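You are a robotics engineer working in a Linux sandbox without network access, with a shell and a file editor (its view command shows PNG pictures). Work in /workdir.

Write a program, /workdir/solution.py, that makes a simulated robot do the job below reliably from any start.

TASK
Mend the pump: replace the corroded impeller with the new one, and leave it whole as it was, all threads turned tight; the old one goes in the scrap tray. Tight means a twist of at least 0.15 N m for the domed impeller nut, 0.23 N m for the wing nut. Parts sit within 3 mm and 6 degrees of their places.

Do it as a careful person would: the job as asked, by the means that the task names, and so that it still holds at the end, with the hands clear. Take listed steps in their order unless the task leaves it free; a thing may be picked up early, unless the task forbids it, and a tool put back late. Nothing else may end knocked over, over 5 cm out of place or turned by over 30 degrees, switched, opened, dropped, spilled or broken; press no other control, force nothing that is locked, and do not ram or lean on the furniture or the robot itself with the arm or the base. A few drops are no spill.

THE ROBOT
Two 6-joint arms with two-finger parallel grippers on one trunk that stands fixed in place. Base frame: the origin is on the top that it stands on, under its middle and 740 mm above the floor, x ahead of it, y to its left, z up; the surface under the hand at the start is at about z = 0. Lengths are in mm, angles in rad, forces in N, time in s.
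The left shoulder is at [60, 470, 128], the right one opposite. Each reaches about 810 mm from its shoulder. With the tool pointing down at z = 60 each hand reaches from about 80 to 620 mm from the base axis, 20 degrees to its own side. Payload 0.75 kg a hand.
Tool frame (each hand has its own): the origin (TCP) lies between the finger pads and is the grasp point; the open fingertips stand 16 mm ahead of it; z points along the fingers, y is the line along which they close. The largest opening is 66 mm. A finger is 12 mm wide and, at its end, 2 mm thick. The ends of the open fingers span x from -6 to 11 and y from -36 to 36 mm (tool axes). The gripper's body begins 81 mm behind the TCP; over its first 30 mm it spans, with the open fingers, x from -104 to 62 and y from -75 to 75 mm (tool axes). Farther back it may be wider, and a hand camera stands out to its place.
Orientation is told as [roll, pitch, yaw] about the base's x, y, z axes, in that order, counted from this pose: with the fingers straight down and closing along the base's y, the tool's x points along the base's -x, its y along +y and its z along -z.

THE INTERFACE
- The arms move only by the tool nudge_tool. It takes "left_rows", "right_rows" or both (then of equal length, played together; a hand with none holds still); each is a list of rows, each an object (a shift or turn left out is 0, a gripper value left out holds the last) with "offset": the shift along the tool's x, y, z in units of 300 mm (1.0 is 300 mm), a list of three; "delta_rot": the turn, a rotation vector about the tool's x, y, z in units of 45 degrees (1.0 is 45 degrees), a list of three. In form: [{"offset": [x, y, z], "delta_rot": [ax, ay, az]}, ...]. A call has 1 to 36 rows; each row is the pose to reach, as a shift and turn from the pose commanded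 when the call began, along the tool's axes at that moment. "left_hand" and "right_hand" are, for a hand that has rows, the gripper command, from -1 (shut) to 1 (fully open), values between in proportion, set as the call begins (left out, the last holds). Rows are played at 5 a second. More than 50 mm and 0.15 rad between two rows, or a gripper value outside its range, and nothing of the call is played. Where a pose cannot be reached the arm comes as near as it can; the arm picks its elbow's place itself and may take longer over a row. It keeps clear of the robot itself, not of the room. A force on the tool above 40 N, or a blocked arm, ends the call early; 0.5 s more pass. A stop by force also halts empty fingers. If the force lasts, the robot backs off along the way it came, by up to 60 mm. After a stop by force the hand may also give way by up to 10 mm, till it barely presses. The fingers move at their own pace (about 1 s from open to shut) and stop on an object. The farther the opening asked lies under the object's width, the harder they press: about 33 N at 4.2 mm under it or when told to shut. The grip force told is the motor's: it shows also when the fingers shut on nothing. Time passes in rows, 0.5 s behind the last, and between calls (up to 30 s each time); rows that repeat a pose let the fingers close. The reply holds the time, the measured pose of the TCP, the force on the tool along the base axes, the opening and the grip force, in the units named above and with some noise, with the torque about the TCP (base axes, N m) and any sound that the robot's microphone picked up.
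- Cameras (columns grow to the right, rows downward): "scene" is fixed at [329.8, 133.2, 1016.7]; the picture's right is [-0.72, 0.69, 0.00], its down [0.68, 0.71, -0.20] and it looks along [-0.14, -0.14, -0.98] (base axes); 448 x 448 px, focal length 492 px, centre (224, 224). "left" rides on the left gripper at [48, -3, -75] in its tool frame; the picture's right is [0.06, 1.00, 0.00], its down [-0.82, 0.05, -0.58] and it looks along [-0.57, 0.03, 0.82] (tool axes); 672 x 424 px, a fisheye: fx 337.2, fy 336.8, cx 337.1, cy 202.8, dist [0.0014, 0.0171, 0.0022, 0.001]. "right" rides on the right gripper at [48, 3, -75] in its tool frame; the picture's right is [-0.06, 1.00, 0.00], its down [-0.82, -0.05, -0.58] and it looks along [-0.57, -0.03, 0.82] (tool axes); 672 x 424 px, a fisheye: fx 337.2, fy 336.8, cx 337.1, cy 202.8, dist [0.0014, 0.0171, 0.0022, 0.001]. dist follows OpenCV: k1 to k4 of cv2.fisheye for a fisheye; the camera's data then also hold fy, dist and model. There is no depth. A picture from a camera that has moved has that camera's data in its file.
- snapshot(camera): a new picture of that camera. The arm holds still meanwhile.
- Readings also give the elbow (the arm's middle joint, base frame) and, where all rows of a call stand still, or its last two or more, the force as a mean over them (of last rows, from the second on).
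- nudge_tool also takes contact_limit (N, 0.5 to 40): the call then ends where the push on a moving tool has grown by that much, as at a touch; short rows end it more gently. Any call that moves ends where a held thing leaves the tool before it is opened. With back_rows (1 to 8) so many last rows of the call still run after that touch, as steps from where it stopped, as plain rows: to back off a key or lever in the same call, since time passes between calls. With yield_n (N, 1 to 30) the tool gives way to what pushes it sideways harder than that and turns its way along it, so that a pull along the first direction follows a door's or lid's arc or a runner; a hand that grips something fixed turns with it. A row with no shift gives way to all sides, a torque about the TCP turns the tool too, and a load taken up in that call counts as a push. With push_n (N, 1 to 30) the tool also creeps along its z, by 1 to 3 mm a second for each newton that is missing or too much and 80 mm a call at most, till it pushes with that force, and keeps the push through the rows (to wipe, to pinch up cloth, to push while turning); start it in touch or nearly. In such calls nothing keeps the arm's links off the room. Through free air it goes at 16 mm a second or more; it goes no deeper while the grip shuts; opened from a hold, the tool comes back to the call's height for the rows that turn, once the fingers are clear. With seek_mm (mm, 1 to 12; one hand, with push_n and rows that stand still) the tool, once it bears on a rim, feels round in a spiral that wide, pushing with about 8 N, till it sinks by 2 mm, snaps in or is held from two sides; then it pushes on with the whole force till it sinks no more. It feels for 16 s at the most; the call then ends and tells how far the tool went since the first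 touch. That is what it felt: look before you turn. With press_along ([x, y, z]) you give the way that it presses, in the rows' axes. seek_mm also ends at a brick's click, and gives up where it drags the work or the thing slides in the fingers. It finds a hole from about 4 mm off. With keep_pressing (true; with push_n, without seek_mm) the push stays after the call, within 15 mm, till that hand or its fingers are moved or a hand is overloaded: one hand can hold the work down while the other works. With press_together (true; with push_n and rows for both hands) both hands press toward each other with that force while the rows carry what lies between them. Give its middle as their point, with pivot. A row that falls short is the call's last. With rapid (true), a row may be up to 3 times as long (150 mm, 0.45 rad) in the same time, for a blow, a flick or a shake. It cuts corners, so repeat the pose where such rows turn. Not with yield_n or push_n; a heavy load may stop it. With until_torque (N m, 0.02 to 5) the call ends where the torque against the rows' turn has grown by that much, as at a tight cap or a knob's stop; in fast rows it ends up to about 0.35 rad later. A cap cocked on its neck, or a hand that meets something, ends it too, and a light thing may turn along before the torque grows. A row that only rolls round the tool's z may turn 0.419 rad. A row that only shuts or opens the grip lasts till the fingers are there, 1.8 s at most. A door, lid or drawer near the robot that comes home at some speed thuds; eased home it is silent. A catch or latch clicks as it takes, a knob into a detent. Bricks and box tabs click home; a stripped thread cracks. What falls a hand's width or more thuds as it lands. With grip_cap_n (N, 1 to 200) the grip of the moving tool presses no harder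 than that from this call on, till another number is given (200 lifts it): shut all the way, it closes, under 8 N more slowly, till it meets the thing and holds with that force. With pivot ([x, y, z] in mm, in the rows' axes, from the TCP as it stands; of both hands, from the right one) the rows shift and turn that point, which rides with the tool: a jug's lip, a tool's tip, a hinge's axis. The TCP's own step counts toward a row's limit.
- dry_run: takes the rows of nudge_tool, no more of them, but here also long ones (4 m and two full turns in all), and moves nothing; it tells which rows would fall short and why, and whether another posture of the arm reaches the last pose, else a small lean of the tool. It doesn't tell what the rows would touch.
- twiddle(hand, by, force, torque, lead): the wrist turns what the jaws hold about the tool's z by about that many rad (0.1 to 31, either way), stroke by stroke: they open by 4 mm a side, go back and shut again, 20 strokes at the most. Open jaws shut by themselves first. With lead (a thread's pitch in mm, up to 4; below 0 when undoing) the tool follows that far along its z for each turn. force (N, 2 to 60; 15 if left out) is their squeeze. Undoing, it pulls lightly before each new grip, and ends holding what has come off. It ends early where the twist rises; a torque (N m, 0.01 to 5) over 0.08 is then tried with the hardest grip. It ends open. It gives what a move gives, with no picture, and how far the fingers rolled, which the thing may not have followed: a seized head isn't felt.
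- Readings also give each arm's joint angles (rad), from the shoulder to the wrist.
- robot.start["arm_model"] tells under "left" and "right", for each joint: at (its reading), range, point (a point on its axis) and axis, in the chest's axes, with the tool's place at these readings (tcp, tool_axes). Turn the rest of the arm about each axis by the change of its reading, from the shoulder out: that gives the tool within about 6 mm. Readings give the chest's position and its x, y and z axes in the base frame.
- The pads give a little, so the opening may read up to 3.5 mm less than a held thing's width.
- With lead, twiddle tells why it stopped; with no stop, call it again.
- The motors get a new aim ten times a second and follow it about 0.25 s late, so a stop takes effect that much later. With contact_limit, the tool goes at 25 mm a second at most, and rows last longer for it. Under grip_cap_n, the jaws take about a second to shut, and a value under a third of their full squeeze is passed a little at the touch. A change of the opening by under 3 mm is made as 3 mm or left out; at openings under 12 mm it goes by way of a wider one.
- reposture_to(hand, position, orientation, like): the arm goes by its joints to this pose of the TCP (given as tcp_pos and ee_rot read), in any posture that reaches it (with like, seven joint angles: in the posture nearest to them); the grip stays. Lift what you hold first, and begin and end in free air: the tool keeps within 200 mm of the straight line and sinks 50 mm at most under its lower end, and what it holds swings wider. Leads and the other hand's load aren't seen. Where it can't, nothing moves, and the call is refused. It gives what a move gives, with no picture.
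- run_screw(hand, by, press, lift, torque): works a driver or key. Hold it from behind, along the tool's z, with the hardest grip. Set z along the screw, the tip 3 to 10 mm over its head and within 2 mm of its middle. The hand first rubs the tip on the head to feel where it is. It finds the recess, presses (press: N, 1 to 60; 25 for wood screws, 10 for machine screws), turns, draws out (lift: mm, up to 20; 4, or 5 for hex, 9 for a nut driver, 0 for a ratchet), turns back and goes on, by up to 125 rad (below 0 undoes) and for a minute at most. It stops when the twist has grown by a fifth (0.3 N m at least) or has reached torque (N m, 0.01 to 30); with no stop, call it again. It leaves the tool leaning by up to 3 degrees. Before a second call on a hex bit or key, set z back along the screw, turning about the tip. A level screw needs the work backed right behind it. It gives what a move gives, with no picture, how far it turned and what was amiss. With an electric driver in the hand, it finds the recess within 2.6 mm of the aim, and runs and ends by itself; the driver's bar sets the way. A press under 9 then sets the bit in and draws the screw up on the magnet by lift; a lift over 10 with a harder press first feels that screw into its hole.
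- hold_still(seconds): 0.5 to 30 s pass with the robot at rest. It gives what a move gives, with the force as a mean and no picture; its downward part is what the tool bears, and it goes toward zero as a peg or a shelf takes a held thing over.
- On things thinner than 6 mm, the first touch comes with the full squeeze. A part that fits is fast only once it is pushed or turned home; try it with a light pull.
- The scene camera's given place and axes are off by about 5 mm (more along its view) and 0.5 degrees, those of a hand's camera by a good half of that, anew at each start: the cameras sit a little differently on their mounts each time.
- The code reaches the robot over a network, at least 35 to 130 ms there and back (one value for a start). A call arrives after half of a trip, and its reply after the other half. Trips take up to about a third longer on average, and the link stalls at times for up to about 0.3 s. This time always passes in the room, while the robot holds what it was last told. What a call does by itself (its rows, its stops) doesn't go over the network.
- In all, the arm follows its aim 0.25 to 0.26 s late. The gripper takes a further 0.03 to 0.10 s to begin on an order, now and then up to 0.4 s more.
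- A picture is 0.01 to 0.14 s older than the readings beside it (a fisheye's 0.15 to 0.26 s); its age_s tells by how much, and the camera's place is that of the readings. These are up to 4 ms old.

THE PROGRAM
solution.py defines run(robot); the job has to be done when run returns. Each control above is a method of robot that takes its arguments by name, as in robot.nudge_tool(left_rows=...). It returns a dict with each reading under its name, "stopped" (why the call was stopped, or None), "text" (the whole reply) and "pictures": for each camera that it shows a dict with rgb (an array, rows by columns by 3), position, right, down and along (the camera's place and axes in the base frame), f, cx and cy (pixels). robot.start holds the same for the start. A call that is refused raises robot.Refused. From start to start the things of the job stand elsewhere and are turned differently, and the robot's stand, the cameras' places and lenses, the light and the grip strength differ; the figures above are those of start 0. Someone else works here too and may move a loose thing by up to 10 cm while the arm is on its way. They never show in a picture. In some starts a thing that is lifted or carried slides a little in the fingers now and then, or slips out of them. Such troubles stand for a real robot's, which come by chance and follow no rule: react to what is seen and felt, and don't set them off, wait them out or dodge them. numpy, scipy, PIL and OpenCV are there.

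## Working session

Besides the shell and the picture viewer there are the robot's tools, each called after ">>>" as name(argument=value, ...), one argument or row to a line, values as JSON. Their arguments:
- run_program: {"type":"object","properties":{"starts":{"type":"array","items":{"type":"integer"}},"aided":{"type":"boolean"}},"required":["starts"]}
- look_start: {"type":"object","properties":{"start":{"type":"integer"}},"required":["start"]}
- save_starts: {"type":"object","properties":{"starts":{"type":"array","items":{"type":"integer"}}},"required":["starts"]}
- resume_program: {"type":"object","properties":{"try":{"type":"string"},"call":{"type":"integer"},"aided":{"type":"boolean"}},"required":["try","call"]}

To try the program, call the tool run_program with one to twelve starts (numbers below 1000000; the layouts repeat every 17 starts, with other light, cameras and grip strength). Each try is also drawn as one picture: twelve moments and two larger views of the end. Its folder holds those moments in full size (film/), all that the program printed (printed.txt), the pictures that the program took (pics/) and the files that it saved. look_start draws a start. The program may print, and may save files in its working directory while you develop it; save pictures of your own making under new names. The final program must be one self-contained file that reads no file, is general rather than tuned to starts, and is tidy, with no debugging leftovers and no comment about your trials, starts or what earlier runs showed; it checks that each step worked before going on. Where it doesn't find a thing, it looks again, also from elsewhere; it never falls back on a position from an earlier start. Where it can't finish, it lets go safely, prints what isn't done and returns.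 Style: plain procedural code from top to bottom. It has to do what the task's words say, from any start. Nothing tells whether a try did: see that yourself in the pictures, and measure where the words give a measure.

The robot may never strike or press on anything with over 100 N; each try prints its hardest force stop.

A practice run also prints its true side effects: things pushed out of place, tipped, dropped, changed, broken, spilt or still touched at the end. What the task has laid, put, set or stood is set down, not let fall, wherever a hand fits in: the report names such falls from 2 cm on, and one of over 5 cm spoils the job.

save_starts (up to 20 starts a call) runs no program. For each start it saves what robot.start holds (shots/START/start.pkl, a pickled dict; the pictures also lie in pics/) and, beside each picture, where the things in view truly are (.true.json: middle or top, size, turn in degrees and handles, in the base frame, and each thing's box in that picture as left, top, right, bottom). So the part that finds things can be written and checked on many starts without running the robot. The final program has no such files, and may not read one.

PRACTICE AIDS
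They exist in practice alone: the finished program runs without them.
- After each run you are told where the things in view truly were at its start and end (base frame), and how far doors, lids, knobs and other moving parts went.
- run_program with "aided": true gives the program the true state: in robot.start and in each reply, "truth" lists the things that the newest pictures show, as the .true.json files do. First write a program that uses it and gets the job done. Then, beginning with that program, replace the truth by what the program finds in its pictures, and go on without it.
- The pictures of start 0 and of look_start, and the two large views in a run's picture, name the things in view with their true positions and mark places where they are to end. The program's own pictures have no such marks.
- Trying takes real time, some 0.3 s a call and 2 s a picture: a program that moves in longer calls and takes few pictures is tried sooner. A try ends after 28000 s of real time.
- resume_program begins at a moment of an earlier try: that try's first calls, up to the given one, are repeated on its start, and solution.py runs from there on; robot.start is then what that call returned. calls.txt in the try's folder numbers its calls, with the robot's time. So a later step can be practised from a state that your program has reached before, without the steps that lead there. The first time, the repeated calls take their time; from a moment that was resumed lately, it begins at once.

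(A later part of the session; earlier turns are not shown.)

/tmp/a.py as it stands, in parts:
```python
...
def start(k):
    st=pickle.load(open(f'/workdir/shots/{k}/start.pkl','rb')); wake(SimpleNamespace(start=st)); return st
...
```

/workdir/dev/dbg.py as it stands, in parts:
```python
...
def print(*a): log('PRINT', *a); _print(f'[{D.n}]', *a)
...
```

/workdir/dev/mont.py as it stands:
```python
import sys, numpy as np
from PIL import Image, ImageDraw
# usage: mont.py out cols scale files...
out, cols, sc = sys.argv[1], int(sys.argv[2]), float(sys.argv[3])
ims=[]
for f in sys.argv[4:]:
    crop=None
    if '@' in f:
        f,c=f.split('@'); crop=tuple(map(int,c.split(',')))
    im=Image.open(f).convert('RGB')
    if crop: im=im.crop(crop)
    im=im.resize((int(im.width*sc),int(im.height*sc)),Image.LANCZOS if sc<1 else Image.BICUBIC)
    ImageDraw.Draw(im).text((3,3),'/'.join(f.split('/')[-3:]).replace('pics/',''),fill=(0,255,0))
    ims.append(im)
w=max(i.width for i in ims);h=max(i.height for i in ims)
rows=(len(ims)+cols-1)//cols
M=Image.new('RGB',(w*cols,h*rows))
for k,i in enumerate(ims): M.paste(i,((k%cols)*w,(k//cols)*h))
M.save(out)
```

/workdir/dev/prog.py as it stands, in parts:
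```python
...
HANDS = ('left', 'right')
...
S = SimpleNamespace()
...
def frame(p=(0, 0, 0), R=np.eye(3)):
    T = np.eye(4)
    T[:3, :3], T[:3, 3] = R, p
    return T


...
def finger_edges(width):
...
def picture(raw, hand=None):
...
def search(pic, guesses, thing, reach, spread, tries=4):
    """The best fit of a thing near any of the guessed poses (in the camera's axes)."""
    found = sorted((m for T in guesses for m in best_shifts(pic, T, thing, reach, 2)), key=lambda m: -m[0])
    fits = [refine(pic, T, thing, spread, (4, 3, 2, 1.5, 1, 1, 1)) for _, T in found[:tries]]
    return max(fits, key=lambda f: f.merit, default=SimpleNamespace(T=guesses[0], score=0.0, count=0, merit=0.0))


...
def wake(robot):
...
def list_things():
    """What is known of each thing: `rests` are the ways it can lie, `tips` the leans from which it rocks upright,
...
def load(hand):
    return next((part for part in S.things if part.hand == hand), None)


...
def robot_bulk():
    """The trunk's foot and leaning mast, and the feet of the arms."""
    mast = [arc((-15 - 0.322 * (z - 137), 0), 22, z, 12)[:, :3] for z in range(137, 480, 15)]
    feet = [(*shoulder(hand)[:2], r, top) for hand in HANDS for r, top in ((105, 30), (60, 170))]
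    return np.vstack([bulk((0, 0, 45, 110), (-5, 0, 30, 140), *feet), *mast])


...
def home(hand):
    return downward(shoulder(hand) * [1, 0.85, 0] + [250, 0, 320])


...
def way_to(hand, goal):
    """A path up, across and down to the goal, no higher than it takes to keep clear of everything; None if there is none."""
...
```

```bash
cd /workdir/runs; cat 040_start104/calls.txt; ls 040_start104 040_start104/pics; cat 040_start104/printed.txt | head; echo; grep -n "" 040_start102/calls.txt | tail -60; ls 040_start102/pics | tail -40
```

```text
1 2.6 s nudge_tool
040_start104:
calls.txt
film
film.png
pics
printed.txt
solution.py

040_start104/pics:
000_left.json
000_left.png
000_right.json
000_right.png
000_scene.json
000_scene.png
Mishap: the right hand finds no clear way to [ 310. -400.  320.].
Traceback (most recent call last):
  File "solution.py", line 1768, in run
    persist(*steps[0][1:])
    ~~~~~~~^^^^^^^^^^^^^^^
  File "solution.py", line 1742, in persist

270:270 559.3 s snapshot
271:271 560.5 s nudge_tool
272:272 560.6 s snapshot
273:273 562.5 s nudge_tool
274:274 563.5 s nudge_tool
275:275 564.4 s nudge_tool
276:276 565.4 s nudge_tool
277:277 567.0 s nudge_tool
278:278 567.0 s snapshot
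279:279 570.4 s nudge_tool
280:280 574.4 s nudge_tool
281:281 574.5 s snapshot
282:282 577.2 s nudge_tool
283:283 577.3 s snapshot
284:284 579.0 s nudge_tool
285:285 580.3 s nudge_tool
286:286 581.7 s nudge_tool
287:287 582.7 s nudge_tool
288:288 584.0 s nudge_tool
289:289 585.8 s nudge_tool
290:290 585.9 s snapshot
291:291 586.1 s snapshot
292:292 593.1 s nudge_tool
293:293 597.0 s nudge_tool
294:294 597.0 s snapshot
295:295 598.9 s nudge_tool
296:296 598.9 s snapshot
297:297 600.8 s nudge_tool
298:298 602.3 s nudge_tool
299:299 602.4 s snapshot
300:300 604.5 s nudge_tool
301:301 609.8 s nudge_tool
302:302 614.0 s nudge_tool
303:303 614.1 s snapshot
304:304 619.0 s nudge_tool
305:305 619.1 s snapshot
306:306 623.9 s nudge_tool
307:307 624.0 s snapshot
308:308 628.9 s nudge_tool
309:309 629.0 s snapshot
310:310 632.4 s nudge_tool
311:311 632.4 s snapshot
312:312 637.1 s nudge_tool
313:313 637.2 s snapshot
314:314 642.2 s nudge_tool
315:315 642.2 s snapshot
316:316 647.1 s nudge_tool
317:317 647.2 s snapshot
318:318 655.8 s nudge_tool
319:319 659.0 s nudge_tool
320:320 659.1 s snapshot
321:321 663.7 s nudge_tool
322:322 663.7 s snapshot
323:323 668.6 s nudge_tool
324:324 668.6 s snapshot
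325:325 673.5 s nudge_tool
326:326 673.5 s snapshot
327:327 674.3 s snapshot
328:328 682.3 s nudge_tool
329:329 683.3 s nudge_tool
321_left.json
321_left.png
323_left.json
323_left.png
331_left.json
331_left.png
332_left.json
332_left.png
335_right.json
335_right.png
337_right.json
337_right.png
340_right.json
340_right.png
344_right.json
344_right.png
347_right.json
347_right.png
349_right.json
349_right.png
351_right.json
351_right.png
353_right.json
353_right.png
355_right.json
355_right.png
357_right.json
357_right.png
359_right.json
359_right.png
363_left.json
363_left.png
365_left.json
365_left.png
367_left.json
367_left.png
369_left.json
369_left.png
370_scene.json
370_scene.png
```

>>> save_starts(
  starts=[104],
)

```text
shots/104: start.pkl, pics/000_scene.true.json, pics/000_right.true.json, pics/000_left.true.json
```

View /workdir/runs/040_start102/film.png

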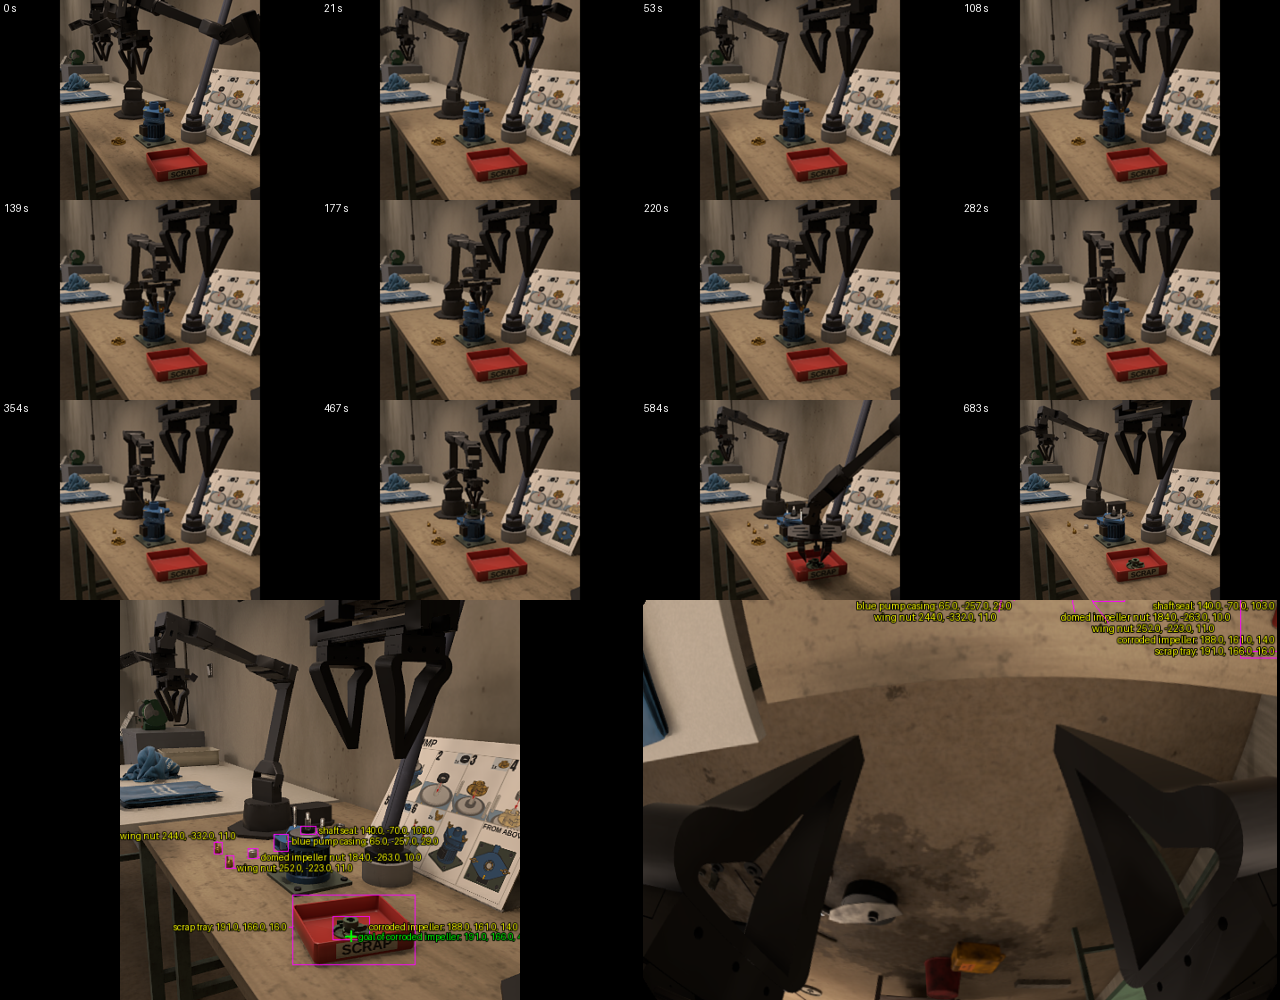

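```bash
cd /workdir && cp solution.py dev/plain_040.py && cat > solution.py <<'EOF'
def run(robot):
    print(robot.start['text'])
    print(robot.start.get('truth'))
EOF
python - <<'EOF'
import pickle
s = pickle.load(open('/workdir/shots/104/start.pkl','rb'))
for k,v in s.items():
    if k not in ('pictures','text','arm_model'): print(k, v)
EOF
cd runs/040_start102/pics; python /workdir/dev/mont.py /tmp/m.png 2 1 335_right.png 337_right.png 340_right.png 344_right.png
```

```text
stopped None
t 0.0
left_tcp_pos [292.3, 200.2, 297.5]
left_ee_rot [0.014, 0.014, -0.005]
left_wrist_force [0.2, -0.2, -0.1]
left_torque [0.02, -0.03, -0.01]
left_width 66.1
left_gripper_force 0.0
left_joint angles [0.86, 0.031, 0.0, 1.3, 0.002, 1.831, 0.853]
left_elbow [105.0, 418.0, 425.8]
right_tcp_pos [283.6, -50.5, 295.9]
right_ee_rot [-0.019, 0.01, 0.007]
right_wrist_force [-0.7, 0.7, 0.3]
right_torque [-0.01, 0.01, 0.02]
right_width 66.1
right_gripper_force 0.0
right_joint angles [1.08, 0.653, 0.0, 0.333, 0.002, 2.176, 1.073]
right_elbow [167.8, -266.8, 329.9]
chest position [-0.2, -0.1, 128.0]
chest axes [[1.0, -0.0002, 0.0], [0.0002, 1.0, 0.0], [0.0, 0.0, 1.0]]
```

>>> resume_program(
  try="040_start102",
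  call=301,
  aided=true,
)

```text
start 102: the program ran to its end; ended at 610 s after 0 calls; force stops 0; side effects: pm impeller on the floor; picture: runs/042_start102/film.png
truly, at the start (base frame, mm): new impeller middle [273.0, -111.0, 10.0], turned -17.0 degrees; blue pump casing middle [128.0, -70.0, 125.0], turned 90.0 degrees; domed impeller nut middle [140.0, -70.0, 136.0], turned 90.0 degrees; wing nut middle [140.0, -128.0, 138.0], turned 90.0 degrees; wing nut middle [140.0, -12.0, 138.0], turned 90.0 degrees; scrap top [191.0, 166.0, 4.0], turned 168.0 degrees; scrap tray middle [191.0, 166.0, 16.0], turned 168.0 degrees
truly, at the end (base frame, mm): shaft seal middle [140.0, -70.0, 103.0], turned 89.0 degrees; new impeller middle [497.0, -225.0, -163.0], turned -96.0 degrees; blue pump casing middle [65.0, -257.0, 29.0], turned 120.0 degrees; domed impeller nut middle [184.0, -263.0, 10.0], turned 157.0 degrees; wing nut middle [244.0, -332.0, 11.0], turned -91.0 degrees; wing nut middle [252.0, -223.0, 11.0], turned -91.0 degrees; corroded impeller middle [188.0, 161.0, 14.0], turned 62.0 degrees; scrap top [191.0, 166.0, 4.0], turned 168.0 degrees; scrap tray middle [191.0, 166.0, 16.0], turned 168.0 degrees; pump leaflet middle [-166.0, 12.0, 133.0], turned 90.0 degrees; twenty tooth gear middle [-100.0, -350.0, 10.0], turned 98.0 degrees
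t: 609.8
left_tcp_pos: [320.0, 397.5, 320.2]
left_ee_rot: [-0.025, -0.042, -0.026]
left_wrist_force: [-0.7, 0.2, -0.7]
left_torque: [-0.05, -0.01, -0.05]
left_width: 42.0
left_gripper_force: 0.1
left_joint angles: [0.262, -0.281, 0.0, 1.559, 0.016, 1.82, 0.239]
left_elbow: [35.0, 477.1, 432.9]
right_tcp_pos: [139.1, -63.0, 191.1]
right_ee_rot: [-0.017, -0.025, 2.068]
right_wrist_force: [0.2, -2.4, -0.7]
right_torque: [-0.03, -0.01, -0.02]
right_width: 0.0
right_gripper_force: 24.6
right_joint angles: [1.379, 0.171, 0.0, 1.477, 0.002, 1.464, -0.691]
right_elbow: [81.0, -362.9, 414.0]
right joints allow a turn about the tool's z of: [3.665, -2.269]
chest position: [0.3, -0.1, 128.0]
chest axes: [[1.0, 0.0, 0.0], [0.0, 1.0, 0.0], [0.0, 0.0, 1.0]]
heard: thud
stopped in row 22 (right hand): the held thing left the tool; the commanded pose is now the measured one
[{'name': 'new impeller', 'centre': [482.0, -218.0, -125.0], 'size': [56.0, 56.0, 20.0], 'yaw': -149.0, 'tilt': 58, 'foot_top_z': [-161.0, -88.0]}, {'name': 'blue pump casing', 'centre': [65.0, -257.0, 29.0], 'size': [138.0, 109.0, 57.0], 'yaw': 120.0, 'tilt': 0, 'foot_top_z': [0.0, 57.0]}, {'name': 'domed impeller nut', 'centre': [184.0, -263.0, 10.0], 'size': [20.0, 20.0, 19.0], 'yaw': 157.0, 'tilt': 0, 'foot_top_z': [0.0, 19.0]}, {'name': 'wing nut', 'centre': [244.0, -332.0, 11.0], 'size': [34.0, 17.0, 22.0], 'yaw': -91.0, 'tilt': 0, 'foot_top_z': [0.0, 22.0]}, {'name': 'wing nut', 'centre': [252.0, -223.0, 11.0], 'size': [34.0, 17.0, 22.0], 'yaw': -91.0, 'tilt': 0, 'foot_top_z': [0.0, 22.0]}, {'name': 'scrap', 'top': [191.0, 166.0, 4.0], 'size': [144.0, 124.0], 'yaw': 168.0}, {'name': 'scrap tray', 'centre': [191.0, 166.0, 16.0], 'size': [150.0, 130.0, 32.0], 'yaw': 168.0, 'tilt': 0, 'foot_top_z': [0.0, 32.0]},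 {'name': 'pump leaflet', 'centre': [-166.0, 12.0, 133.0], 'size': [420.0, 193.0, 265.0], 'yaw': 90.0, 'tilt': 0, 'foot_top_z': [0.0, 265.0]}, {'name': 'twenty tooth gear', 'centre': [-100.0, -350.0, 10.0], 'size': [44.0, 44.0, 20.0], 'yaw': 98.0, 'tilt': 0, 'foot_top_z': [0.0, 20.0]}]
```

View /tmp/m.png

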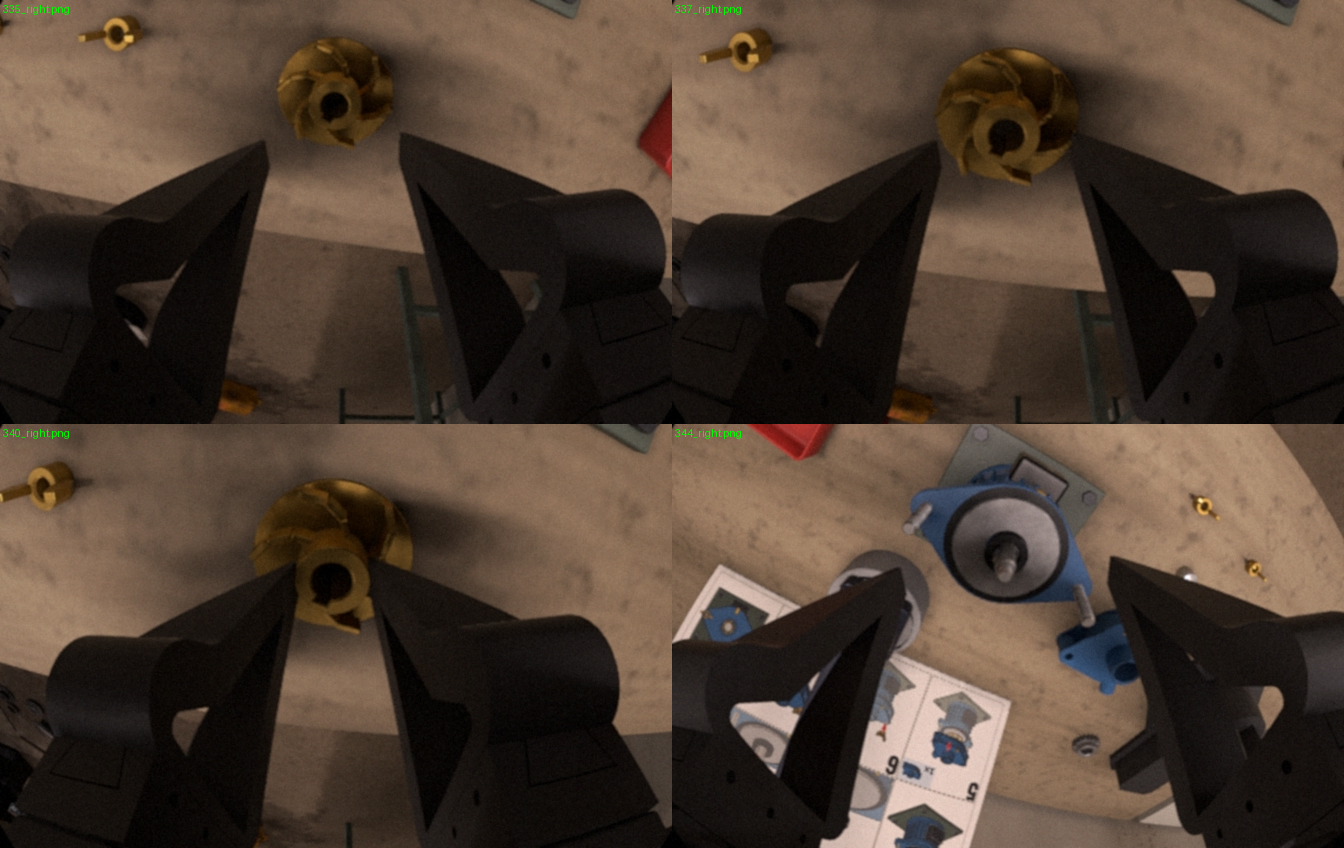

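```bash
cd /workdir/dev && cat o2.py | head -60; cat s9.py; cat s18.py; ls ../shots; python - <<'EOF'
import pickle
s = pickle.load(open('/workdir/shots/104/start.pkl','rb'))
print(s['arm_model']['right']['range'])
EOF
```

```text
"""Offline helpers on the whole program."""
import sys, pickle, glob, time
sys.path.insert(0, '/workdir/dev')
import prog
from prog import *
np.set_printoptions(precision=2, suppress=True, linewidth=170)
def unpickle(f):
    f, out = open(f, 'rb'), []
    while True:
        try: out.append(pickle.load(f))
        except (EOFError, pickle.UnpicklingError): return out
def rundir(run): return sorted(glob.glob(f'/workdir/runs/{run}'))[0]
def pictures(run):
    out = []
    for r in unpickle(rundir(run) + '/pics.pkl'):
        p = SimpleNamespace(**r); p.rgb = cv2.imdecode(r['jpg'], 1); p.grain = p.tints = None
        p.tones = cv2.GaussianBlur(16 * np.sqrt(p.rgb.astype(np.float32) + 4), (0, 0), 0.7)
        p.name = f'{run}:{len(out)}'; out.append(p)
    return out
def old_survey(k):
    run = f'023_start{k}' if k < 12 else f'024_start{k}'
    st = unpickle(rundir(run) + '/states.pkl')[-1][1]; vars(S).update(st); S.dice = np.random.default_rng(0)
    for o in (0, 14): S.P[o + 3, o + 3] = S.P[o + 4, o + 4] = 0.05 ** 2; S.P[o + 5, o + 5] = 0.06 ** 2
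    truth = {t['name']: t for n, name, a, r in unpickle(rundir(run) + '/replies.pkl') for t in r.get('truth', [])}
    return pictures(run), truth
def crop(pic, T, thing=None, half=22, size=300, mid=(0, 0, 0), gain=1, text=''):
    c = apply(T, mid); uv = project(pic, c)[0]; k = size / (2 * half * pic.f[0] / norm(c))
    A = np.array([[k, 0, size / 2 - k * uv[0]], [0, k, size / 2 - k * uv[1]]])
    im = cv2.warpAffine(np.ascontiguousarray(np.clip(pic.rgb[:, :, ::-1] * float(gain), 0, 255).astype(np.uint8)), A, (size, size), flags=cv2.INTER_CUBIC)
    if thing is not None:
        M = in_view(pic, T, thing)
        if len(M):
            for u, v in project(pic, apply(T, M[:, :3])) @ A[:, :2].T + A[:, 2]: cv2.circle(im, (int(round(u)), int(round(v))), 0, (0, 255, 0), -1)
    cv2.putText(im, pic.name + ' ' + text, (2, 12), 0, .4, (255, 255, 255)); return im
def sheet(ims, cols, name='/tmp/m.png'):
    ims = list(ims) + [np.zeros_like(ims[0])] * (-len(ims) % cols)
    cv2.imwrite(name, np.vstack([np.hstack(ims[i:i + cols]) for i in range(0, len(ims), cols)]))
def draw_map(marks=(), text=''):
    im = np.full((350, 420, 3), 255, np.uint8); px = lambda p: (int(210 - p[1] * .4), int(230 - p[0] * .4))
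    for p in obstacles(): cv2.circle(im, px(p), 1, (int(200 - min(p[2], 200)), 160, int(min(p[2], 255))), -1)
    for p, r in marks: cv2.circle(im, px(p), int(r * .4), (255, 0, 0), 1)
    cv2.putText(im, text, (2, 12), 0, .5, (0, 0, 0)); return im
def pictures(run):
    out = {}
    files = sorted((f for f in glob.glob(rundir(run) + '/pics/*.png') if '/000_' not in f), key=lambda f: int(f.split('/')[-1].split('_')[0]))
    records = unpickle(rundir(run) + '/pics.pkl'); files = files[-len(records):]
    for r in records:
        p = SimpleNamespace(**r); p.grain = p.tints = None
        p.file = None if 'jpg' in r else files[len(out)]
        p.name = f'{run}:{getattr(p, "n", len(out))}'; out[getattr(p, 'n', len(out))] = p
        if 'jpg' in r: p.rgb = cv2.imdecode(r['jpg'], 1); ready(p)
    return out if p.file else list(out.values())
def ready(p):
    if p.file: p.rgb = np.ascontiguousarray(cv2.imread(p.file)[:, :, ::-1])
    p.tones = cv2.GaussianBlur(16 * np.sqrt(p.rgb.astype(np.float32) + 4), (0, 0), 0.7)
    return p
def state(run, n):
    """The state at the start of the step that holds call n."""
    st = [s for s in unpickle(rundir(run) + '/states.pkl') if s[0] <= n][-1]; vars(S).update(st[2]); return st[:2]
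from o2 import *
def load_state(run, n):
    state(run, n); old = dict(vars(S)); list_things(); fresh = [vars(t) for t in S.things]; vars(S).update(old)
    for t, f in zip(S.things, fresh): vars(t).update({k: v for k, v in f.items() if k not in ('T', 'hand', 'held', 'lost', 'left', 'mounted', 'turn')})
if __name__ == '__main__':
    pics = pictures('026_start0'); load_state('026_start0', 291); ims = []
    S.old.lost = True; t0 = time.time()
    print(find(S.old, [ready(pics[288])]), middle(S.old), time.time() - t0)
    ims.append(crop(pics[288], inv(pics[288].pose) @ S.old.T, IMPELLER, 40, 400, (0, 0, 10), 2))
    for _ in range(3):
        t0 = time.time(); T = S.old.T; fit = fit_loose(ready(pics[291]), S.old, lying_at(S.old, middle(S.old), 0.18), 40, 4, True)
        print(fit.score, fit.count, apply(fit.pose, [0, 0, 10]), np.degrees(lean(fit.pose)), time.time() - t0)
        ims.append(crop(pics[291], fit.T, IMPELLER, 40, 400, (0, 0, 10), 2))
    sheet(ims, 4); S.old.T = settled(fit.pose, S.old); S.old.lost = False
    t0 = time.time(); w = plan(S.old, [T for rest in S.old.rests for T in turned_any_way([*S.tray.T[:2, 3], 4], rest)], HANDS)
    print(w and (w[0], S.old.T @ w[1].T), time.time() - t0)
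from o2 import *
import os
for d in sorted(glob.glob('/workdir/runs/0[2-9]*')):
    if not os.path.exists(d + '/replies.pkl') or d.split('/')[-1] < (sys.argv[1] if len(sys.argv) > 1 else '025'): continue
    R = unpickle(d + '/replies.pkl')
    for i, (n, name, a, r) in enumerate(R):
        if 'left the tool' in (r.get('stopped') or ''):
            h = 'left' if 'left hand' in r['stopped'] else 'right'
            j = i - 1
            while j > 0 and R[j][3].get(h + '_width', 0) < 36.5 and abs(R[j][3].get(h + '_width', 0) - R[i - 1][3].get(h + '_width', 0)) < 2 or h + '_width' not in R[j][3]: j -= 1
            prev = next(R[k][3] for k in range(i - 1, 0, -1) if h + '_width' in R[k][3])
            print(d.split('/')[-1], n, h, 'w', prev[h + '_width'], 'from', prev[h + '_tcp_pos'], 'at', r[h + '_tcp_pos'], 'rows', r['stopped'][11:18], len(a.get(h + '_rows', [])), 't', r['t'], 'dt', round(r['t'] - prev['t'], 1))
0
1
10
104
11
12
13
14
15
16
2
3
4
5
6
7
8
9
[[-3.05433, 3.05433], [-1.81514, 1.22173], [0.0, 0.0], [0.03491, 3.10669], [-3.05433, 3.05433], [-1.8326, 2.19911], [-3.05433, 3.05433]]
```

>>> save_starts(
  starts=[200,201,202,203,204,205,206,207,208,209,210,211,212,213,214,215,216,217,218,219],
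)

```text
shots/200: start.pkl, pics/000_scene.true.json, pics/000_right.true.json, pics/000_left.true.json
shots/201: start.pkl, pics/000_scene.true.json, pics/000_right.true.json, pics/000_left.true.json
shots/202: start.pkl, pics/000_scene.true.json, pics/000_right.true.json, pics/000_left.true.json
shots/203: start.pkl, pics/000_scene.true.json, pics/000_right.true.json, pics/000_left.true.json
shots/204: start.pkl, pics/000_scene.true.json, pics/000_right.true.json, pics/000_left.true.json
shots/205: start.pkl, pics/000_scene.true.json, pics/000_right.true.json, pics/000_left.true.json
shots/206: start.pkl, pics/000_scene.true.json, pics/000_right.true.json, pics/000_left.true.json
shots/207: start.pkl, pics/000_scene.true.json, pics/000_right.true.json, pics/000_left.true.json
shots/208: start.pkl, pics/000_scene.true.json, pics/000_right.true.json, pics/000_left.true.json
shots/209: start.pkl, pics/000_scene.true.json, pics/000_right.true.json, pics/000_left.true.json
shots/210: start.pkl, pics/000_scene.true.json, pics/000_right.true.json, pics/000_left.true.json
shots/211: start.pkl, pics/000_scene.true.json, pics/000_right.true.json, pics/000_left.true.json
shots/212: start.pkl, pics/000_scene.true.json, pics/000_right.true.json, pics/000_left.true.json
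shots/213: start.pkl, pics/000_scene.true.json, pics/000_right.true.json, pics/000_left.true.json
shots/214: start.pkl, pics/000_scene.true.json, pics/000_right.true.json, pics/000_left.true.json
shots/215: start.pkl, pics/000_scene.true.json, pics/000_right.true.json, pics/000_left.true.json
shots/216: start.pkl, pics/000_scene.true.json, pics/000_right.true.json, pics/000_left.true.json
shots/217: start.pkl, pics/000_scene.true.json, pics/000_right.true.json, pics/000_left.true.json
shots/218: start.pkl, pics/000_scene.true.json, pics/000_right.true.json, pics/000_left.true.json
shots/219: start.pkl, pics/000_scene.true.json, pics/000_right.true.json, pics/000_left.true.json
```

>>> save_starts(
  starts=[220,221,222,223,224,225,226,227,228,229,230,231,232,233,234,235,236,237,238,239],
)

```text
shots/220: start.pkl, pics/000_scene.true.json, pics/000_right.true.json, pics/000_left.true.json
shots/221: start.pkl, pics/000_scene.true.json, pics/000_right.true.json, pics/000_left.true.json
shots/222: start.pkl, pics/000_scene.true.json, pics/000_right.true.json, pics/000_left.true.json
shots/223: start.pkl, pics/000_scene.true.json, pics/000_right.true.json, pics/000_left.true.json
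shots/224: start.pkl, pics/000_scene.true.json, pics/000_right.true.json, pics/000_left.true.json
shots/225: start.pkl, pics/000_scene.true.json, pics/000_right.true.json, pics/000_left.true.json
shots/226: start.pkl, pics/000_scene.true.json, pics/000_right.true.json, pics/000_left.true.json
shots/227: start.pkl, pics/000_scene.true.json, pics/000_right.true.json, pics/000_left.true.json
shots/228: start.pkl, pics/000_scene.true.json, pics/000_right.true.json, pics/000_left.true.json
shots/229: start.pkl, pics/000_scene.true.json, pics/000_right.true.json, pics/000_left.true.json
shots/230: start.pkl, pics/000_scene.true.json, pics/000_right.true.json, pics/000_left.true.json
shots/231: start.pkl, pics/000_scene.true.json, pics/000_right.true.json, pics/000_left.true.json
shots/232: start.pkl, pics/000_scene.true.json, pics/000_right.true.json, pics/000_left.true.json
shots/233: start.pkl, pics/000_scene.true.json, pics/000_right.true.json, pics/000_left.true.json
shots/234: start.pkl, pics/000_scene.true.json, pics/000_right.true.json, pics/000_left.true.json
shots/235: start.pkl, pics/000_scene.true.json, pics/000_right.true.json, pics/000_left.true.json
shots/236: start.pkl, pics/000_scene.true.json, pics/000_right.true.json, pics/000_left.true.json
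shots/237: start.pkl, pics/000_scene.true.json, pics/000_right.true.json, pics/000_left.true.json
shots/238: start.pkl, pics/000_scene.true.json, pics/000_right.true.json, pics/000_left.true.json
shots/239: start.pkl, pics/000_scene.true.json, pics/000_right.true.json, pics/000_left.true.json
```

>>> save_starts(
  starts=[240,241,242,243,244,245,246,247,248,249,250,251,252,253,254,255,256,257,258,259],
)

```text
shots/240: start.pkl, pics/000_scene.true.json, pics/000_right.true.json, pics/000_left.true.json
shots/241: start.pkl, pics/000_scene.true.json, pics/000_right.true.json, pics/000_left.true.json
shots/242: start.pkl, pics/000_scene.true.json, pics/000_right.true.json, pics/000_left.true.json
shots/243: start.pkl, pics/000_scene.true.json, pics/000_right.true.json, pics/000_left.true.json
shots/244: start.pkl, pics/000_scene.true.json, pics/000_right.true.json, pics/000_left.true.json
shots/245: start.pkl, pics/000_scene.true.json, pics/000_right.true.json, pics/000_left.true.json
shots/246: start.pkl, pics/000_scene.true.json, pics/000_right.true.json, pics/000_left.true.json
shots/247: start.pkl, pics/000_scene.true.json, pics/000_right.true.json, pics/000_left.true.json
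shots/248: start.pkl, pics/000_scene.true.json, pics/000_right.true.json, pics/000_left.true.json
shots/249: start.pkl, pics/000_scene.true.json, pics/000_right.true.json, pics/000_left.true.json
shots/250: start.pkl, pics/000_scene.true.json, pics/000_right.true.json, pics/000_left.true.json
shots/251: start.pkl, pics/000_scene.true.json, pics/000_right.true.json, pics/000_left.true.json
shots/252: start.pkl, pics/000_scene.true.json, pics/000_right.true.json, pics/000_left.true.json
shots/253: start.pkl, pics/000_scene.true.json, pics/000_right.true.json, pics/000_left.true.json
shots/254: start.pkl, pics/000_scene.true.json, pics/000_right.true.json, pics/000_left.true.json
shots/255: start.pkl, pics/000_scene.true.json, pics/000_right.true.json, pics/000_left.true.json
shots/256: start.pkl, pics/000_scene.true.json, pics/000_right.true.json, pics/000_left.true.json
shots/257: start.pkl, pics/000_scene.true.json, pics/000_right.true.json, pics/000_left.true.json
shots/258: start.pkl, pics/000_scene.true.json, pics/000_right.true.json, pics/000_left.true.json
shots/259: start.pkl, pics/000_scene.true.json, pics/000_right.true.json, pics/000_left.true.json
```

```bash
cd /workdir/dev && cat > s22.py <<'EOF'
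from o2 import *
for d in sorted(glob.glob('/workdir/shots/*'), key=lambda d: int(d.split('/')[-1])):
    st = pickle.load(open(d + '/start.pkl', 'rb'))
    wake(SimpleNamespace(start=st)); list_things(); S.robot_bulk = robot_bulk()
    out = []
    for h in HANDS:
        pic = picture(st['pictures'][h], h)
        fingers = finger_edges(pic.width); pic.blocks = []
        fit = search(pic, [frame([0, 0, dz]) @ inv(pic.mount) for dz in (-4, 0, 4)], fingers, 22, [3, 3, 3, 0.006, 0.006, 0.006])
        out.append(f"{h[0]} {np.round(st[h + '_tcp_pos'])} q3 {S.arms[h].q[2]:.2f} q5 {S.arms[h].q[4]:.2f} fit {fit.score:.2f} way {bool(way_to(h, home(h)))}")
    print(d.split('/')[-1], *out, 'mean', st['pictures']['left']['rgb'].mean().round(), st['pictures']['right']['rgb'].mean().round(), st['pictures']['scene']['rgb'].mean().round(), np.round(st['pictures']['scene']['position']))
EOF
python s22.py; python s18.py 032
```

```text
0 l [284.  53. 296.] q3 0.39 q5 2.15 fit 0.96 way True r [ 258. -130.  297.] q3 1.12 q5 1.87 fit 0.94 way True mean 65.0 62.0 82.0 [ 330.  133. 1017.]
1 l [274.  91. 297.] q3 0.85 q5 1.96 fit 0.95 way True r [ 256. -134.  297.] q3 1.15 q5 1.86 fit 0.97 way True mean 88.0 71.0 86.0 [-143.  660. 1165.]
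2 l [280. 216. 297.] q3 1.39 q5 1.82 fit 0.94 way True r [281. -64. 296.] q3 0.59 q5 2.06 fit 0.95 way True mean 59.0 61.0 79.0 [391. 172. 982.]
3 l [264. 120. 297.] q3 1.05 q5 1.89 fit 0.95 way True r [ 270. -102.  296.] q3 0.94 q5 1.93 fit 0.97 way True mean 72.0 79.0 73.0 [-166.  494.  676.]
4 l [270. 102. 297.] q3 0.94 q5 1.93 fit 0.91 way True r [ 257. -131.  297.] q3 1.13 q5 1.87 fit 0.97 way True mean 80.0 78.0 83.0 [-529. -869.  796.]
5 l [257. 134. 297.] q3 1.14 q5 1.87 fit 0.93 way True r [272. -96. 296.] q3 0.89 q5 1.94 fit 0.98 way True mean 75.0 73.0 74.0 [-248.  516.  640.]
6 l [312. 168. 297.] q3 1.12 q5 1.87 fit 0.96 way True r [283. -54. 296.] q3 0.43 q5 2.13 fit 0.95 way True mean 77.0 85.0 73.0 [ -80.  -22. 1028.]
7 l [275.  92. 297.] q3 0.86 q5 1.96 fit 0.95 way True r [ 269. -102.  296.] q3 0.95 q5 1.92 fit 0.99 way True mean 77.0 70.0 73.0 [-100. -233. 1047.]
8 l [270. 102. 296.] q3 0.94 q5 1.93 fit 0.94 way True r [ 268. -110.  297.] q3 0.99 q5 1.91 fit 0.97 way True mean 80.0 76.0 76.0 [-345. -275.  934.]
9 l [278.  83. 296.] q3 0.78 q5 1.98 fit 0.97 way True r [ 309. -172.  297.] q3 1.15 q5 1.86 fit 0.97 way True mean 85.0 65.0 90.0 [ 350. -118. 1008.]
10 l [277.  85. 296.] q3 0.80 q5 1.98 fit 0.92 way True r [ 396. -470.  289.] q3 1.42 q5 1.79 fit 0.98 way True mean 88.0 57.0 69.0 [-106.  -85. 1113.]
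11 l [293. 200. 298.] q3 1.30 q5 1.83 fit 0.98 way True r [ 268. -104.  296.] q3 0.96 q5 1.92 fit 0.96 way True mean 70.0 60.0 92.0 [ 334.   81. 1019.]
12 l [311. 169. 297.] q3 1.13 q5 1.87 fit 0.98 way True r [278. -74. 296.] q3 0.70 q5 2.01 fit 0.97 way True mean 62.0 79.0 80.0 [379. 220. 956.]
13 l [277.  84. 296.] q3 0.79 q5 1.98 fit 0.94 way True r [ 396. -469.  290.] q3 1.42 q5 1.79 fit 0.98 way True mean 86.0 62.0 78.0 [-118.  732. 1106.]
14 l [300. 471. 324.] q3 1.59 q5 1.90 fit 0.92 way True r [ 300. -470.  324.] q3 1.59 q5 1.90 fit 0.97 way True mean 86.0 67.0 76.0 [-220. -186. 1454.]
15 l [286. 210. 298.] q3 1.35 q5 1.82 fit 0.96 way True r [280. -68. 296.] q3 0.64 q5 2.04 fit 0.94 way True mean 81.0 101.0 79.0 [-251.  546.  676.]
16 l [270. 103. 296.] q3 0.95 q5 1.93 fit 0.94 way True r [ 261. -123.  297.] q3 1.08 q5 1.88 fit 0.94 way True mean 56.0 56.0 74.0 [ 319. -149. 1010.]
104 l [292. 200. 298.] q3 1.30 q5 1.83 fit 0.92 way True r [284. -50. 296.] q3 0.34 q5 2.18 fit 0.95 way False mean 74.0 71.0 80.0 [ 312.  134. 1004.]
200 l [265. 116. 297.] q3 1.03 q5 1.90 fit 0.93 way True r [ 396. -469.  290.] q3 1.42 q5 1.79 fit 0.99 way True mean 87.0 67.0 66.0 [-145.  -21. 1062.]
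201 l [300. 471. 324.] q3 1.59 q5 1.90 fit 0.94 way True r [ 300. -470.  324.] q3 1.59 q5 1.90 fit 0.97 way True mean 83.0 61.0 74.0 [-185. -104. 1107.]
202 l [311. 171. 297.] q3 1.14 q5 1.87 fit 0.95 way True r [273. -94. 296.] q3 0.88 q5 1.95 fit 0.94 way True mean 81.0 83.0 79.0 [-182.  -81.  976.]
203 l [269. 107. 296.] q3 0.97 q5 1.92 fit 0.95 way True r [ 310. -170.  297.] q3 1.14 q5 1.87 fit 0.90 way True mean 69.0 64.0 89.0 [554. 782. 368.]
204 l [276.  83. 296.] q3 0.79 q5 1.98 fit 0.97 way True r [ 292. -199.  298.] q3 1.30 q5 1.83 fit 0.98 way True mean 57.0 53.0 82.0 [886. 735. 784.]
205 l [266. 115. 325.] q3 0.84 q5 2.03 fit 0.93 way True r [ 265. -115.  297.] q3 1.02 q5 1.90 fit 0.98 way True mean 87.0 76.0 66.0 [-142.  105. 1027.]
206 l [318. 272. 298.] q3 1.43 q5 1.81 fit 0.91 way True r [ 300. -470.  324.] q3 1.59 q5 1.90 fit 0.94 way True mean 76.0 68.0 79.0 [ 503. -658.  850.]
207 l [310. 172. 297.] q3 1.14 q5 1.87 fit 0.95 way True r [ 268. -107.  297.] q3 0.97 q5 1.92 fit 0.96 way True mean 84.0 101.0 83.0 [-416.  579.  990.]
208 l [258. 132. 297.] q3 1.13 q5 1.87 fit 0.93 way True r [ 266. -110.  297.] q3 0.99 q5 1.91 fit 0.95 way True mean 75.0 78.0 66.0 [-479. -816.  910.]
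209 l [258. 132. 297.] q3 1.13 q5 1.87 fit 0.93 way True r [271. -98. 297.] q3 0.91 q5 1.93 fit 0.98 way True mean 81.0 78.0 73.0 [-152.  440.  792.]
210 l [291. 203. 326.] q3 1.18 q5 1.93 fit 0.97 way True r [273. -93. 296.] q3 0.88 q5 1.95 fit 0.98 way True mean 79.0 87.0 87.0 [-108. -162. 1012.]
211 l [275.  90. 296.] q3 0.84 q5 1.96 fit 0.93 way True r [ 268. -106.  297.] q3 0.97 q5 1.92 fit 0.99 way True mean 96.0 67.0 70.0 [-105. -218. 1049.]
212 l [268. 108. 296.] q3 0.98 q5 1.92 fit 0.98 way True r [278. -82. 297.] q3 0.77 q5 1.99 fit 0.98 way True mean 99.0 83.0 82.0 [-520. -415.  704.]
213 l [282.  66. 296.] q3 0.61 q5 2.05 fit 0.96 way True r [ 277. -221.  298.] q3 1.41 q5 1.82 fit 0.96 way True mean 57.0 52.0 80.0 [ 357. -716.  520.]
214 l [273.  95. 297.] q3 0.88 q5 1.95 fit 0.90 way True r [ 396. -470.  290.] q3 1.42 q5 1.79 fit 0.99 way True mean 106.0 63.0 79.0 [-159. -256. 1084.]
215 l [309. 172. 297.] q3 1.15 q5 1.87 fit 0.97 way True r [282. -58. 296.] q3 0.50 q5 2.10 fit 0.98 way True mean 75.0 70.0 79.0 [ 337.   92. 1018.]
216 l [308. 176. 297.] q3 1.17 q5 1.86 fit 0.96 way True r [ 267. -109.  297.] q3 0.99 q5 1.91 fit 0.97 way True mean 65.0 54.0 74.0 [387. 199. 954.]
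217 l [280.  72. 296.] q3 0.68 q5 2.03 fit 0.96 way True r [ 396. -469.  290.] q3 1.42 q5 1.79 fit 0.98 way True mean 85.0 59.0 75.0 [-667. -670.  964.]
218 l [300. 471. 324.] q3 1.59 q5 1.90 fit 0.92 way True r [ 300. -470.  324.] q3 1.59 q5 1.90 fit 0.98 way True mean 86.0 88.0 73.0 [  39. -623.  933.]
219 l [311. 170. 297.] q3 1.13 q5 1.87 fit 0.96 way True r [272. -94. 296.] q3 0.88 q5 1.95 fit 0.94 way True mean 80.0 97.0 70.0 [-121. -188.  982.]
220 l [270. 105. 296.] q3 0.96 q5 1.92 fit 0.95 way True r [ 269. -104.  297.] q3 0.95 q5 1.92 fit 0.93 way True mean 64.0 66.0 79.0 [ 343.  -39. 1027.]
221 l [284.  51. 296.] q3 0.36 q5 2.16 fit 0.96 way False r [ 294. -196.  298.] q3 1.28 q5 1.83 fit 0.96 way True mean 66.0 66.0 86.0 [443.  68. 978.]
222 l [260. 126. 297.] q3 1.10 q5 1.88 fit 0.92 way True r [ 263. -120.  326.] q3 0.89 q5 2.01 fit 0.97 way True mean 88.0 57.0 77.0 [-341. -476.  811.]
223 l [287. 208. 327.] q3 1.20 q5 1.93 fit 0.94 way True r [ 300. -470.  324.] q3 1.59 q5 1.90 fit 0.96 way True mean 59.0 57.0 78.0 [ 381. -238. 1103.]
224 l [309. 174. 297.] q3 1.15 q5 1.86 fit 0.98 way True r [276. -83. 296.] q3 0.79 q5 1.98 fit 0.93 way True mean 107.0 79.0 81.0 [-55. -46. 994.]
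225 l [313. 165. 297.] q3 1.11 q5 1.88 fit 0.98 way True r [ 263. -118.  297.] q3 1.05 q5 1.89 fit 0.96 way True mean 95.0 92.0 77.0 [ -56.  -73. 1017.]
226 l [264. 120. 297.] q3 1.06 q5 1.89 fit 0.94 way True r [ 265. -114.  296.] q3 1.03 q5 1.90 fit 0.99 way True mean 95.0 76.0 69.0 [-192.  -88.  976.]
227 l [294. 198. 297.] q3 1.29 q5 1.83 fit 0.96 way True r [282. -57. 296.] q3 0.49 q5 2.11 fit 0.97 way True mean 87.0 93.0 92.0 [-331. -620.  641.]
228 l [260. 129. 297.] q3 1.11 q5 1.88 fit 0.95 way True r [ 257. -132.  297.] q3 1.13 q5 1.87 fit 0.98 way True mean 86.0 89.0 80.0 [-159. -131. 1041.]
229 l [274.  94. 296.] q3 0.87 q5 1.95 fit 0.65 way True r [ 257. -133.  297.] q3 1.14 q5 1.87 fit 0.98 way True mean 113.0 91.0 89.0 [-184.  772. 1083.]
230 l [278.  80. 296.] q3 0.76 q5 1.99 fit 0.97 way True r [ 298. -191.  297.] q3 1.25 q5 1.84 fit 0.90 way True mean 80.0 66.0 92.0 [ 355. -166.  997.]
231 l [275.  89. 296.] q3 0.84 q5 1.96 fit 0.91 way True r [ 396. -470.  290.] q3 1.42 q5 1.79 fit 0.99 way True mean 94.0 48.0 75.0 [-105.  -70. 1113.]
232 l [258. 131. 297.] q3 1.13 q5 1.87 fit 0.96 way True r [ 269. -103.  296.] q3 0.95 q5 1.92 fit 0.89 way True mean 55.0 73.0 78.0 [ 348.  -42. 1010.]
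233 l [300. 188. 298.] q3 1.24 q5 1.84 fit 0.95 way True r [282. -58. 296.] q3 0.51 q5 2.10 fit 0.95 way True mean 51.0 54.0 88.0 [351. 200. 967.]
234 l [279.  77. 296.] q3 0.73 q5 2.00 fit 0.93 way True r [ 396. -469.  290.] q3 1.42 q5 1.79 fit 0.99 way True mean 80.0 66.0 68.0 [-444. -479.  769.]
235 l [300. 471. 324.] q3 1.59 q5 1.90 fit 0.95 way True r [ 300. -470.  324.] q3 1.59 q5 1.90 fit 0.98 way True mean 82.0 73.0 68.0 [-160.  -67. 1120.]
236 l [280. 218. 298.] q3 1.39 q5 1.82 fit 0.96 way True r [274. -90. 296.] q3 0.85 q5 1.96 fit 0.93 way True mean 75.0 80.0 73.0 [-243.  396.  829.]
237 l [269. 105. 296.] q3 0.96 q5 1.92 fit 0.95 way True r [274. -91. 297.] q3 0.86 q5 1.96 fit 0.95 way True mean 62.0 68.0 80.0 [ 363.  229. 1014.]
238 l [288.  44. 296.] q3 0.32 q5 2.15 fit 0.96 way True r [ 294. -196.  298.] q3 1.28 q5 1.83 fit 0.95 way True mean 53.0 65.0 74.0 [ 337.  -20. 1006.]
239 l [313. 166. 298.] q3 1.11 q5 1.87 fit 0.97 way True r [ 267. -111.  297.] q3 1.00 q5 1.91 fit 0.97 way True mean 97.0 93.0 85.0 [ -42.  164. 1044.]
240 l [274. 224. 298.] q3 1.42 q5 1.81 fit 0.95 way True r [ 300. -470.  324.] q3 1.59 q5 1.90 fit 0.96 way True mean 72.0 72.0 71.0 [ 576. -609.  849.]
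241 l [266. 114. 297.] q3 1.02 q5 1.90 fit 0.96 way True r [279. -74. 296.] q3 0.71 q5 2.01 fit 0.96 way True mean 64.0 91.0 78.0 [-105. -221.  956.]
242 l [272.  98. 297.] q3 0.91 q5 1.94 fit 0.97 way True r [274. -87. 296.] q3 0.83 q5 1.97 fit 0.97 way True mean 83.0 87.0 71.0 [-166.  321.  863.]
243 l [307. 177. 297.] q3 1.18 q5 1.86 fit 0.97 way True r [278. -78. 296.] q3 0.75 q5 2.00 fit 0.97 way True mean 85.0 86.0 83.0 [ -43.   71. 1016.]
244 l [262. 125. 297.] q3 1.09 q5 1.88 fit 0.83 way True r [ 269. -103.  296.] q3 0.95 q5 1.93 fit 0.98 way True mean 93.0 103.0 77.0 [ -79. -127. 1025.]
245 l [266. 115. 297.] q3 1.02 q5 1.90 fit 0.94 way True r [276. -83. 296.] q3 0.79 q5 1.98 fit 0.96 way True mean 83.0 74.0 64.0 [-128. -123. 1054.]
246 l [267. 110. 296.] q3 0.99 q5 1.91 fit 0.97 way True r [ 264. -118.  297.] q3 1.04 q5 1.90 fit 0.97 way True mean 96.0 84.0 78.0 [-463. -439.  754.]
247 l [278.  79. 296.] q3 0.75 q5 2.00 fit 0.95 way True r [ 293. -198.  320.] q3 1.18 q5 1.92 fit 0.95 way True mean 70.0 68.0 83.0 [  594. -1048.   401.]
248 l [273.  95. 297.] q3 0.89 q5 1.94 fit 0.92 way True r [ 396. -470.  290.] q3 1.42 q5 1.79 fit 0.99 way True mean 99.0 66.0 70.0 [-163. -282. 1078.]
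249 l [257. 133. 297.] q3 1.14 q5 1.87 fit 0.96 way True r [ 270. -101.  296.] q3 0.93 q5 1.93 fit 0.98 way True mean 72.0 74.0 81.0 [434. 118. 988.]
250 l [298. 192. 298.] q3 1.26 q5 1.84 fit 0.96 way True r [280. -65. 296.] q3 0.61 q5 2.05 fit 0.94 way True mean 58.0 57.0 76.0 [296. 102. 987.]
251 l [272.  99. 297.] q3 0.92 q5 1.93 fit 0.95 way True r [ 396. -469.  290.] q3 1.41 q5 1.79 fit 0.99 way True mean 76.0 65.0 69.0 [-289. 1006. 1354.]
252 l [300. 471. 324.] q3 1.59 q5 1.90 fit 0.95 way True r [ 300. -470.  324.] q3 1.59 q5 1.90 fit 0.98 way True mean 69.0 68.0 82.0 [-199. -489.  961.]
253 l [285. 211. 298.] q3 1.36 q5 1.82 fit 0.94 way True r [277. -79. 296.] q3 0.75 q5 2.00 fit 0.94 way True mean 72.0 88.0 75.0 [-202. -148.  968.]
254 l [263. 122. 296.] q3 1.07 q5 1.89 fit 0.95 way True r [ 263. -119.  297.] q3 1.05 q5 1.89 fit 0.93 way True mean 46.0 52.0 77.0 [387. 276. 996.]
255 l [277.  81. 296.] q3 0.77 q5 1.99 fit 0.97 way True r [ 308. -172.  297.] q3 1.15 q5 1.86 fit 0.96 way True mean 60.0 65.0 71.0 [418. 118. 988.]
256 l [264. 118. 297.] q3 1.04 q5 1.90 fit 0.97 way True r [ 255. -136.  297.] q3 1.15 q5 1.86 fit 0.98 way True mean 85.0 78.0 84.0 [-243. -509.  859.]
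257 l [280. 217. 298.] q3 1.39 q5 1.82 fit 0.95 way True r [ 300. -471.  324.] q3 1.59 q5 1.90 fit 0.94 way True mean 62.0 63.0 75.0 [ 448. -260. 1079.]
258 l [266. 116. 297.] q3 1.03 q5 1.90 fit 0.95 way True r [275. -88. 296.] q3 0.83 q5 1.97 fit 0.97 way True mean 88.0 77.0 71.0 [-209.  210.  869.]
259 l [266. 115. 320.] q3 0.89 q5 2.00 fit 0.94 way True r [ 258. -130.  297.] q3 1.12 q5 1.87 fit 0.95 way True mean 77.0 87.0 87.0 [-315. -610.  676.]
032_start1 276 right w 22.3 from [261.7, -272.2, 142.9] at [263.7, -272.0, 52.2] rows row 9 ( 9 t 555.1 dt 2.6
033_start16 276 left w 22.0 from [92.0, -63.7, 167.7] at [36.2, 149.0, 192.2] rows row 10  18 t 564.5 dt 2.9
034_start16 303 left w 21.9 from [8.2, 261.4, 145.5] at [8.8, 260.6, 98.0] rows row 4 ( 9 t 597.0 dt 1.8
034_start22 352 left w 18.8 from [161.6, 84.2, 180.0] at [168.0, 278.1, 81.2] rows row 14  14 t 664.9 dt 3.5
034_start22 596 left w 15.7 from [248.9, 296.9, 63.1] at [204.5, 224.1, 183.6] rows row 18  35 t 1068.7 dt 4.3
038_start29 212 right w 35.2 from [143.2, -28.3, 188.9] at [58.5, -206.2, 150.5] rows row 11  14 t 417.1 dt 3.3
038_start29 330 left w 22.0 from [282.5, 261.3, 77.8] at [283.7, 261.7, 187.6] rows row 5 ( 21 t 629.8 dt 1.6
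038_start29 544 right w 15.6 from [165.4, -286.8, 64.3] at [164.7, -278.9, 186.3] rows row 6 ( 19 t 953.4 dt 2.0
038_start30 549 left w 15.6 from [239.5, 254.4, 64.6] at [164.6, 135.5, 186.6] rows row 11  14 t 1009.3 dt 3.1
039_start45 496 right w 15.6 from [243.2, -178.8, 62.2] at [187.4, -66.7, 186.6] rows row 11  19 t 908.6 dt 3.1
```

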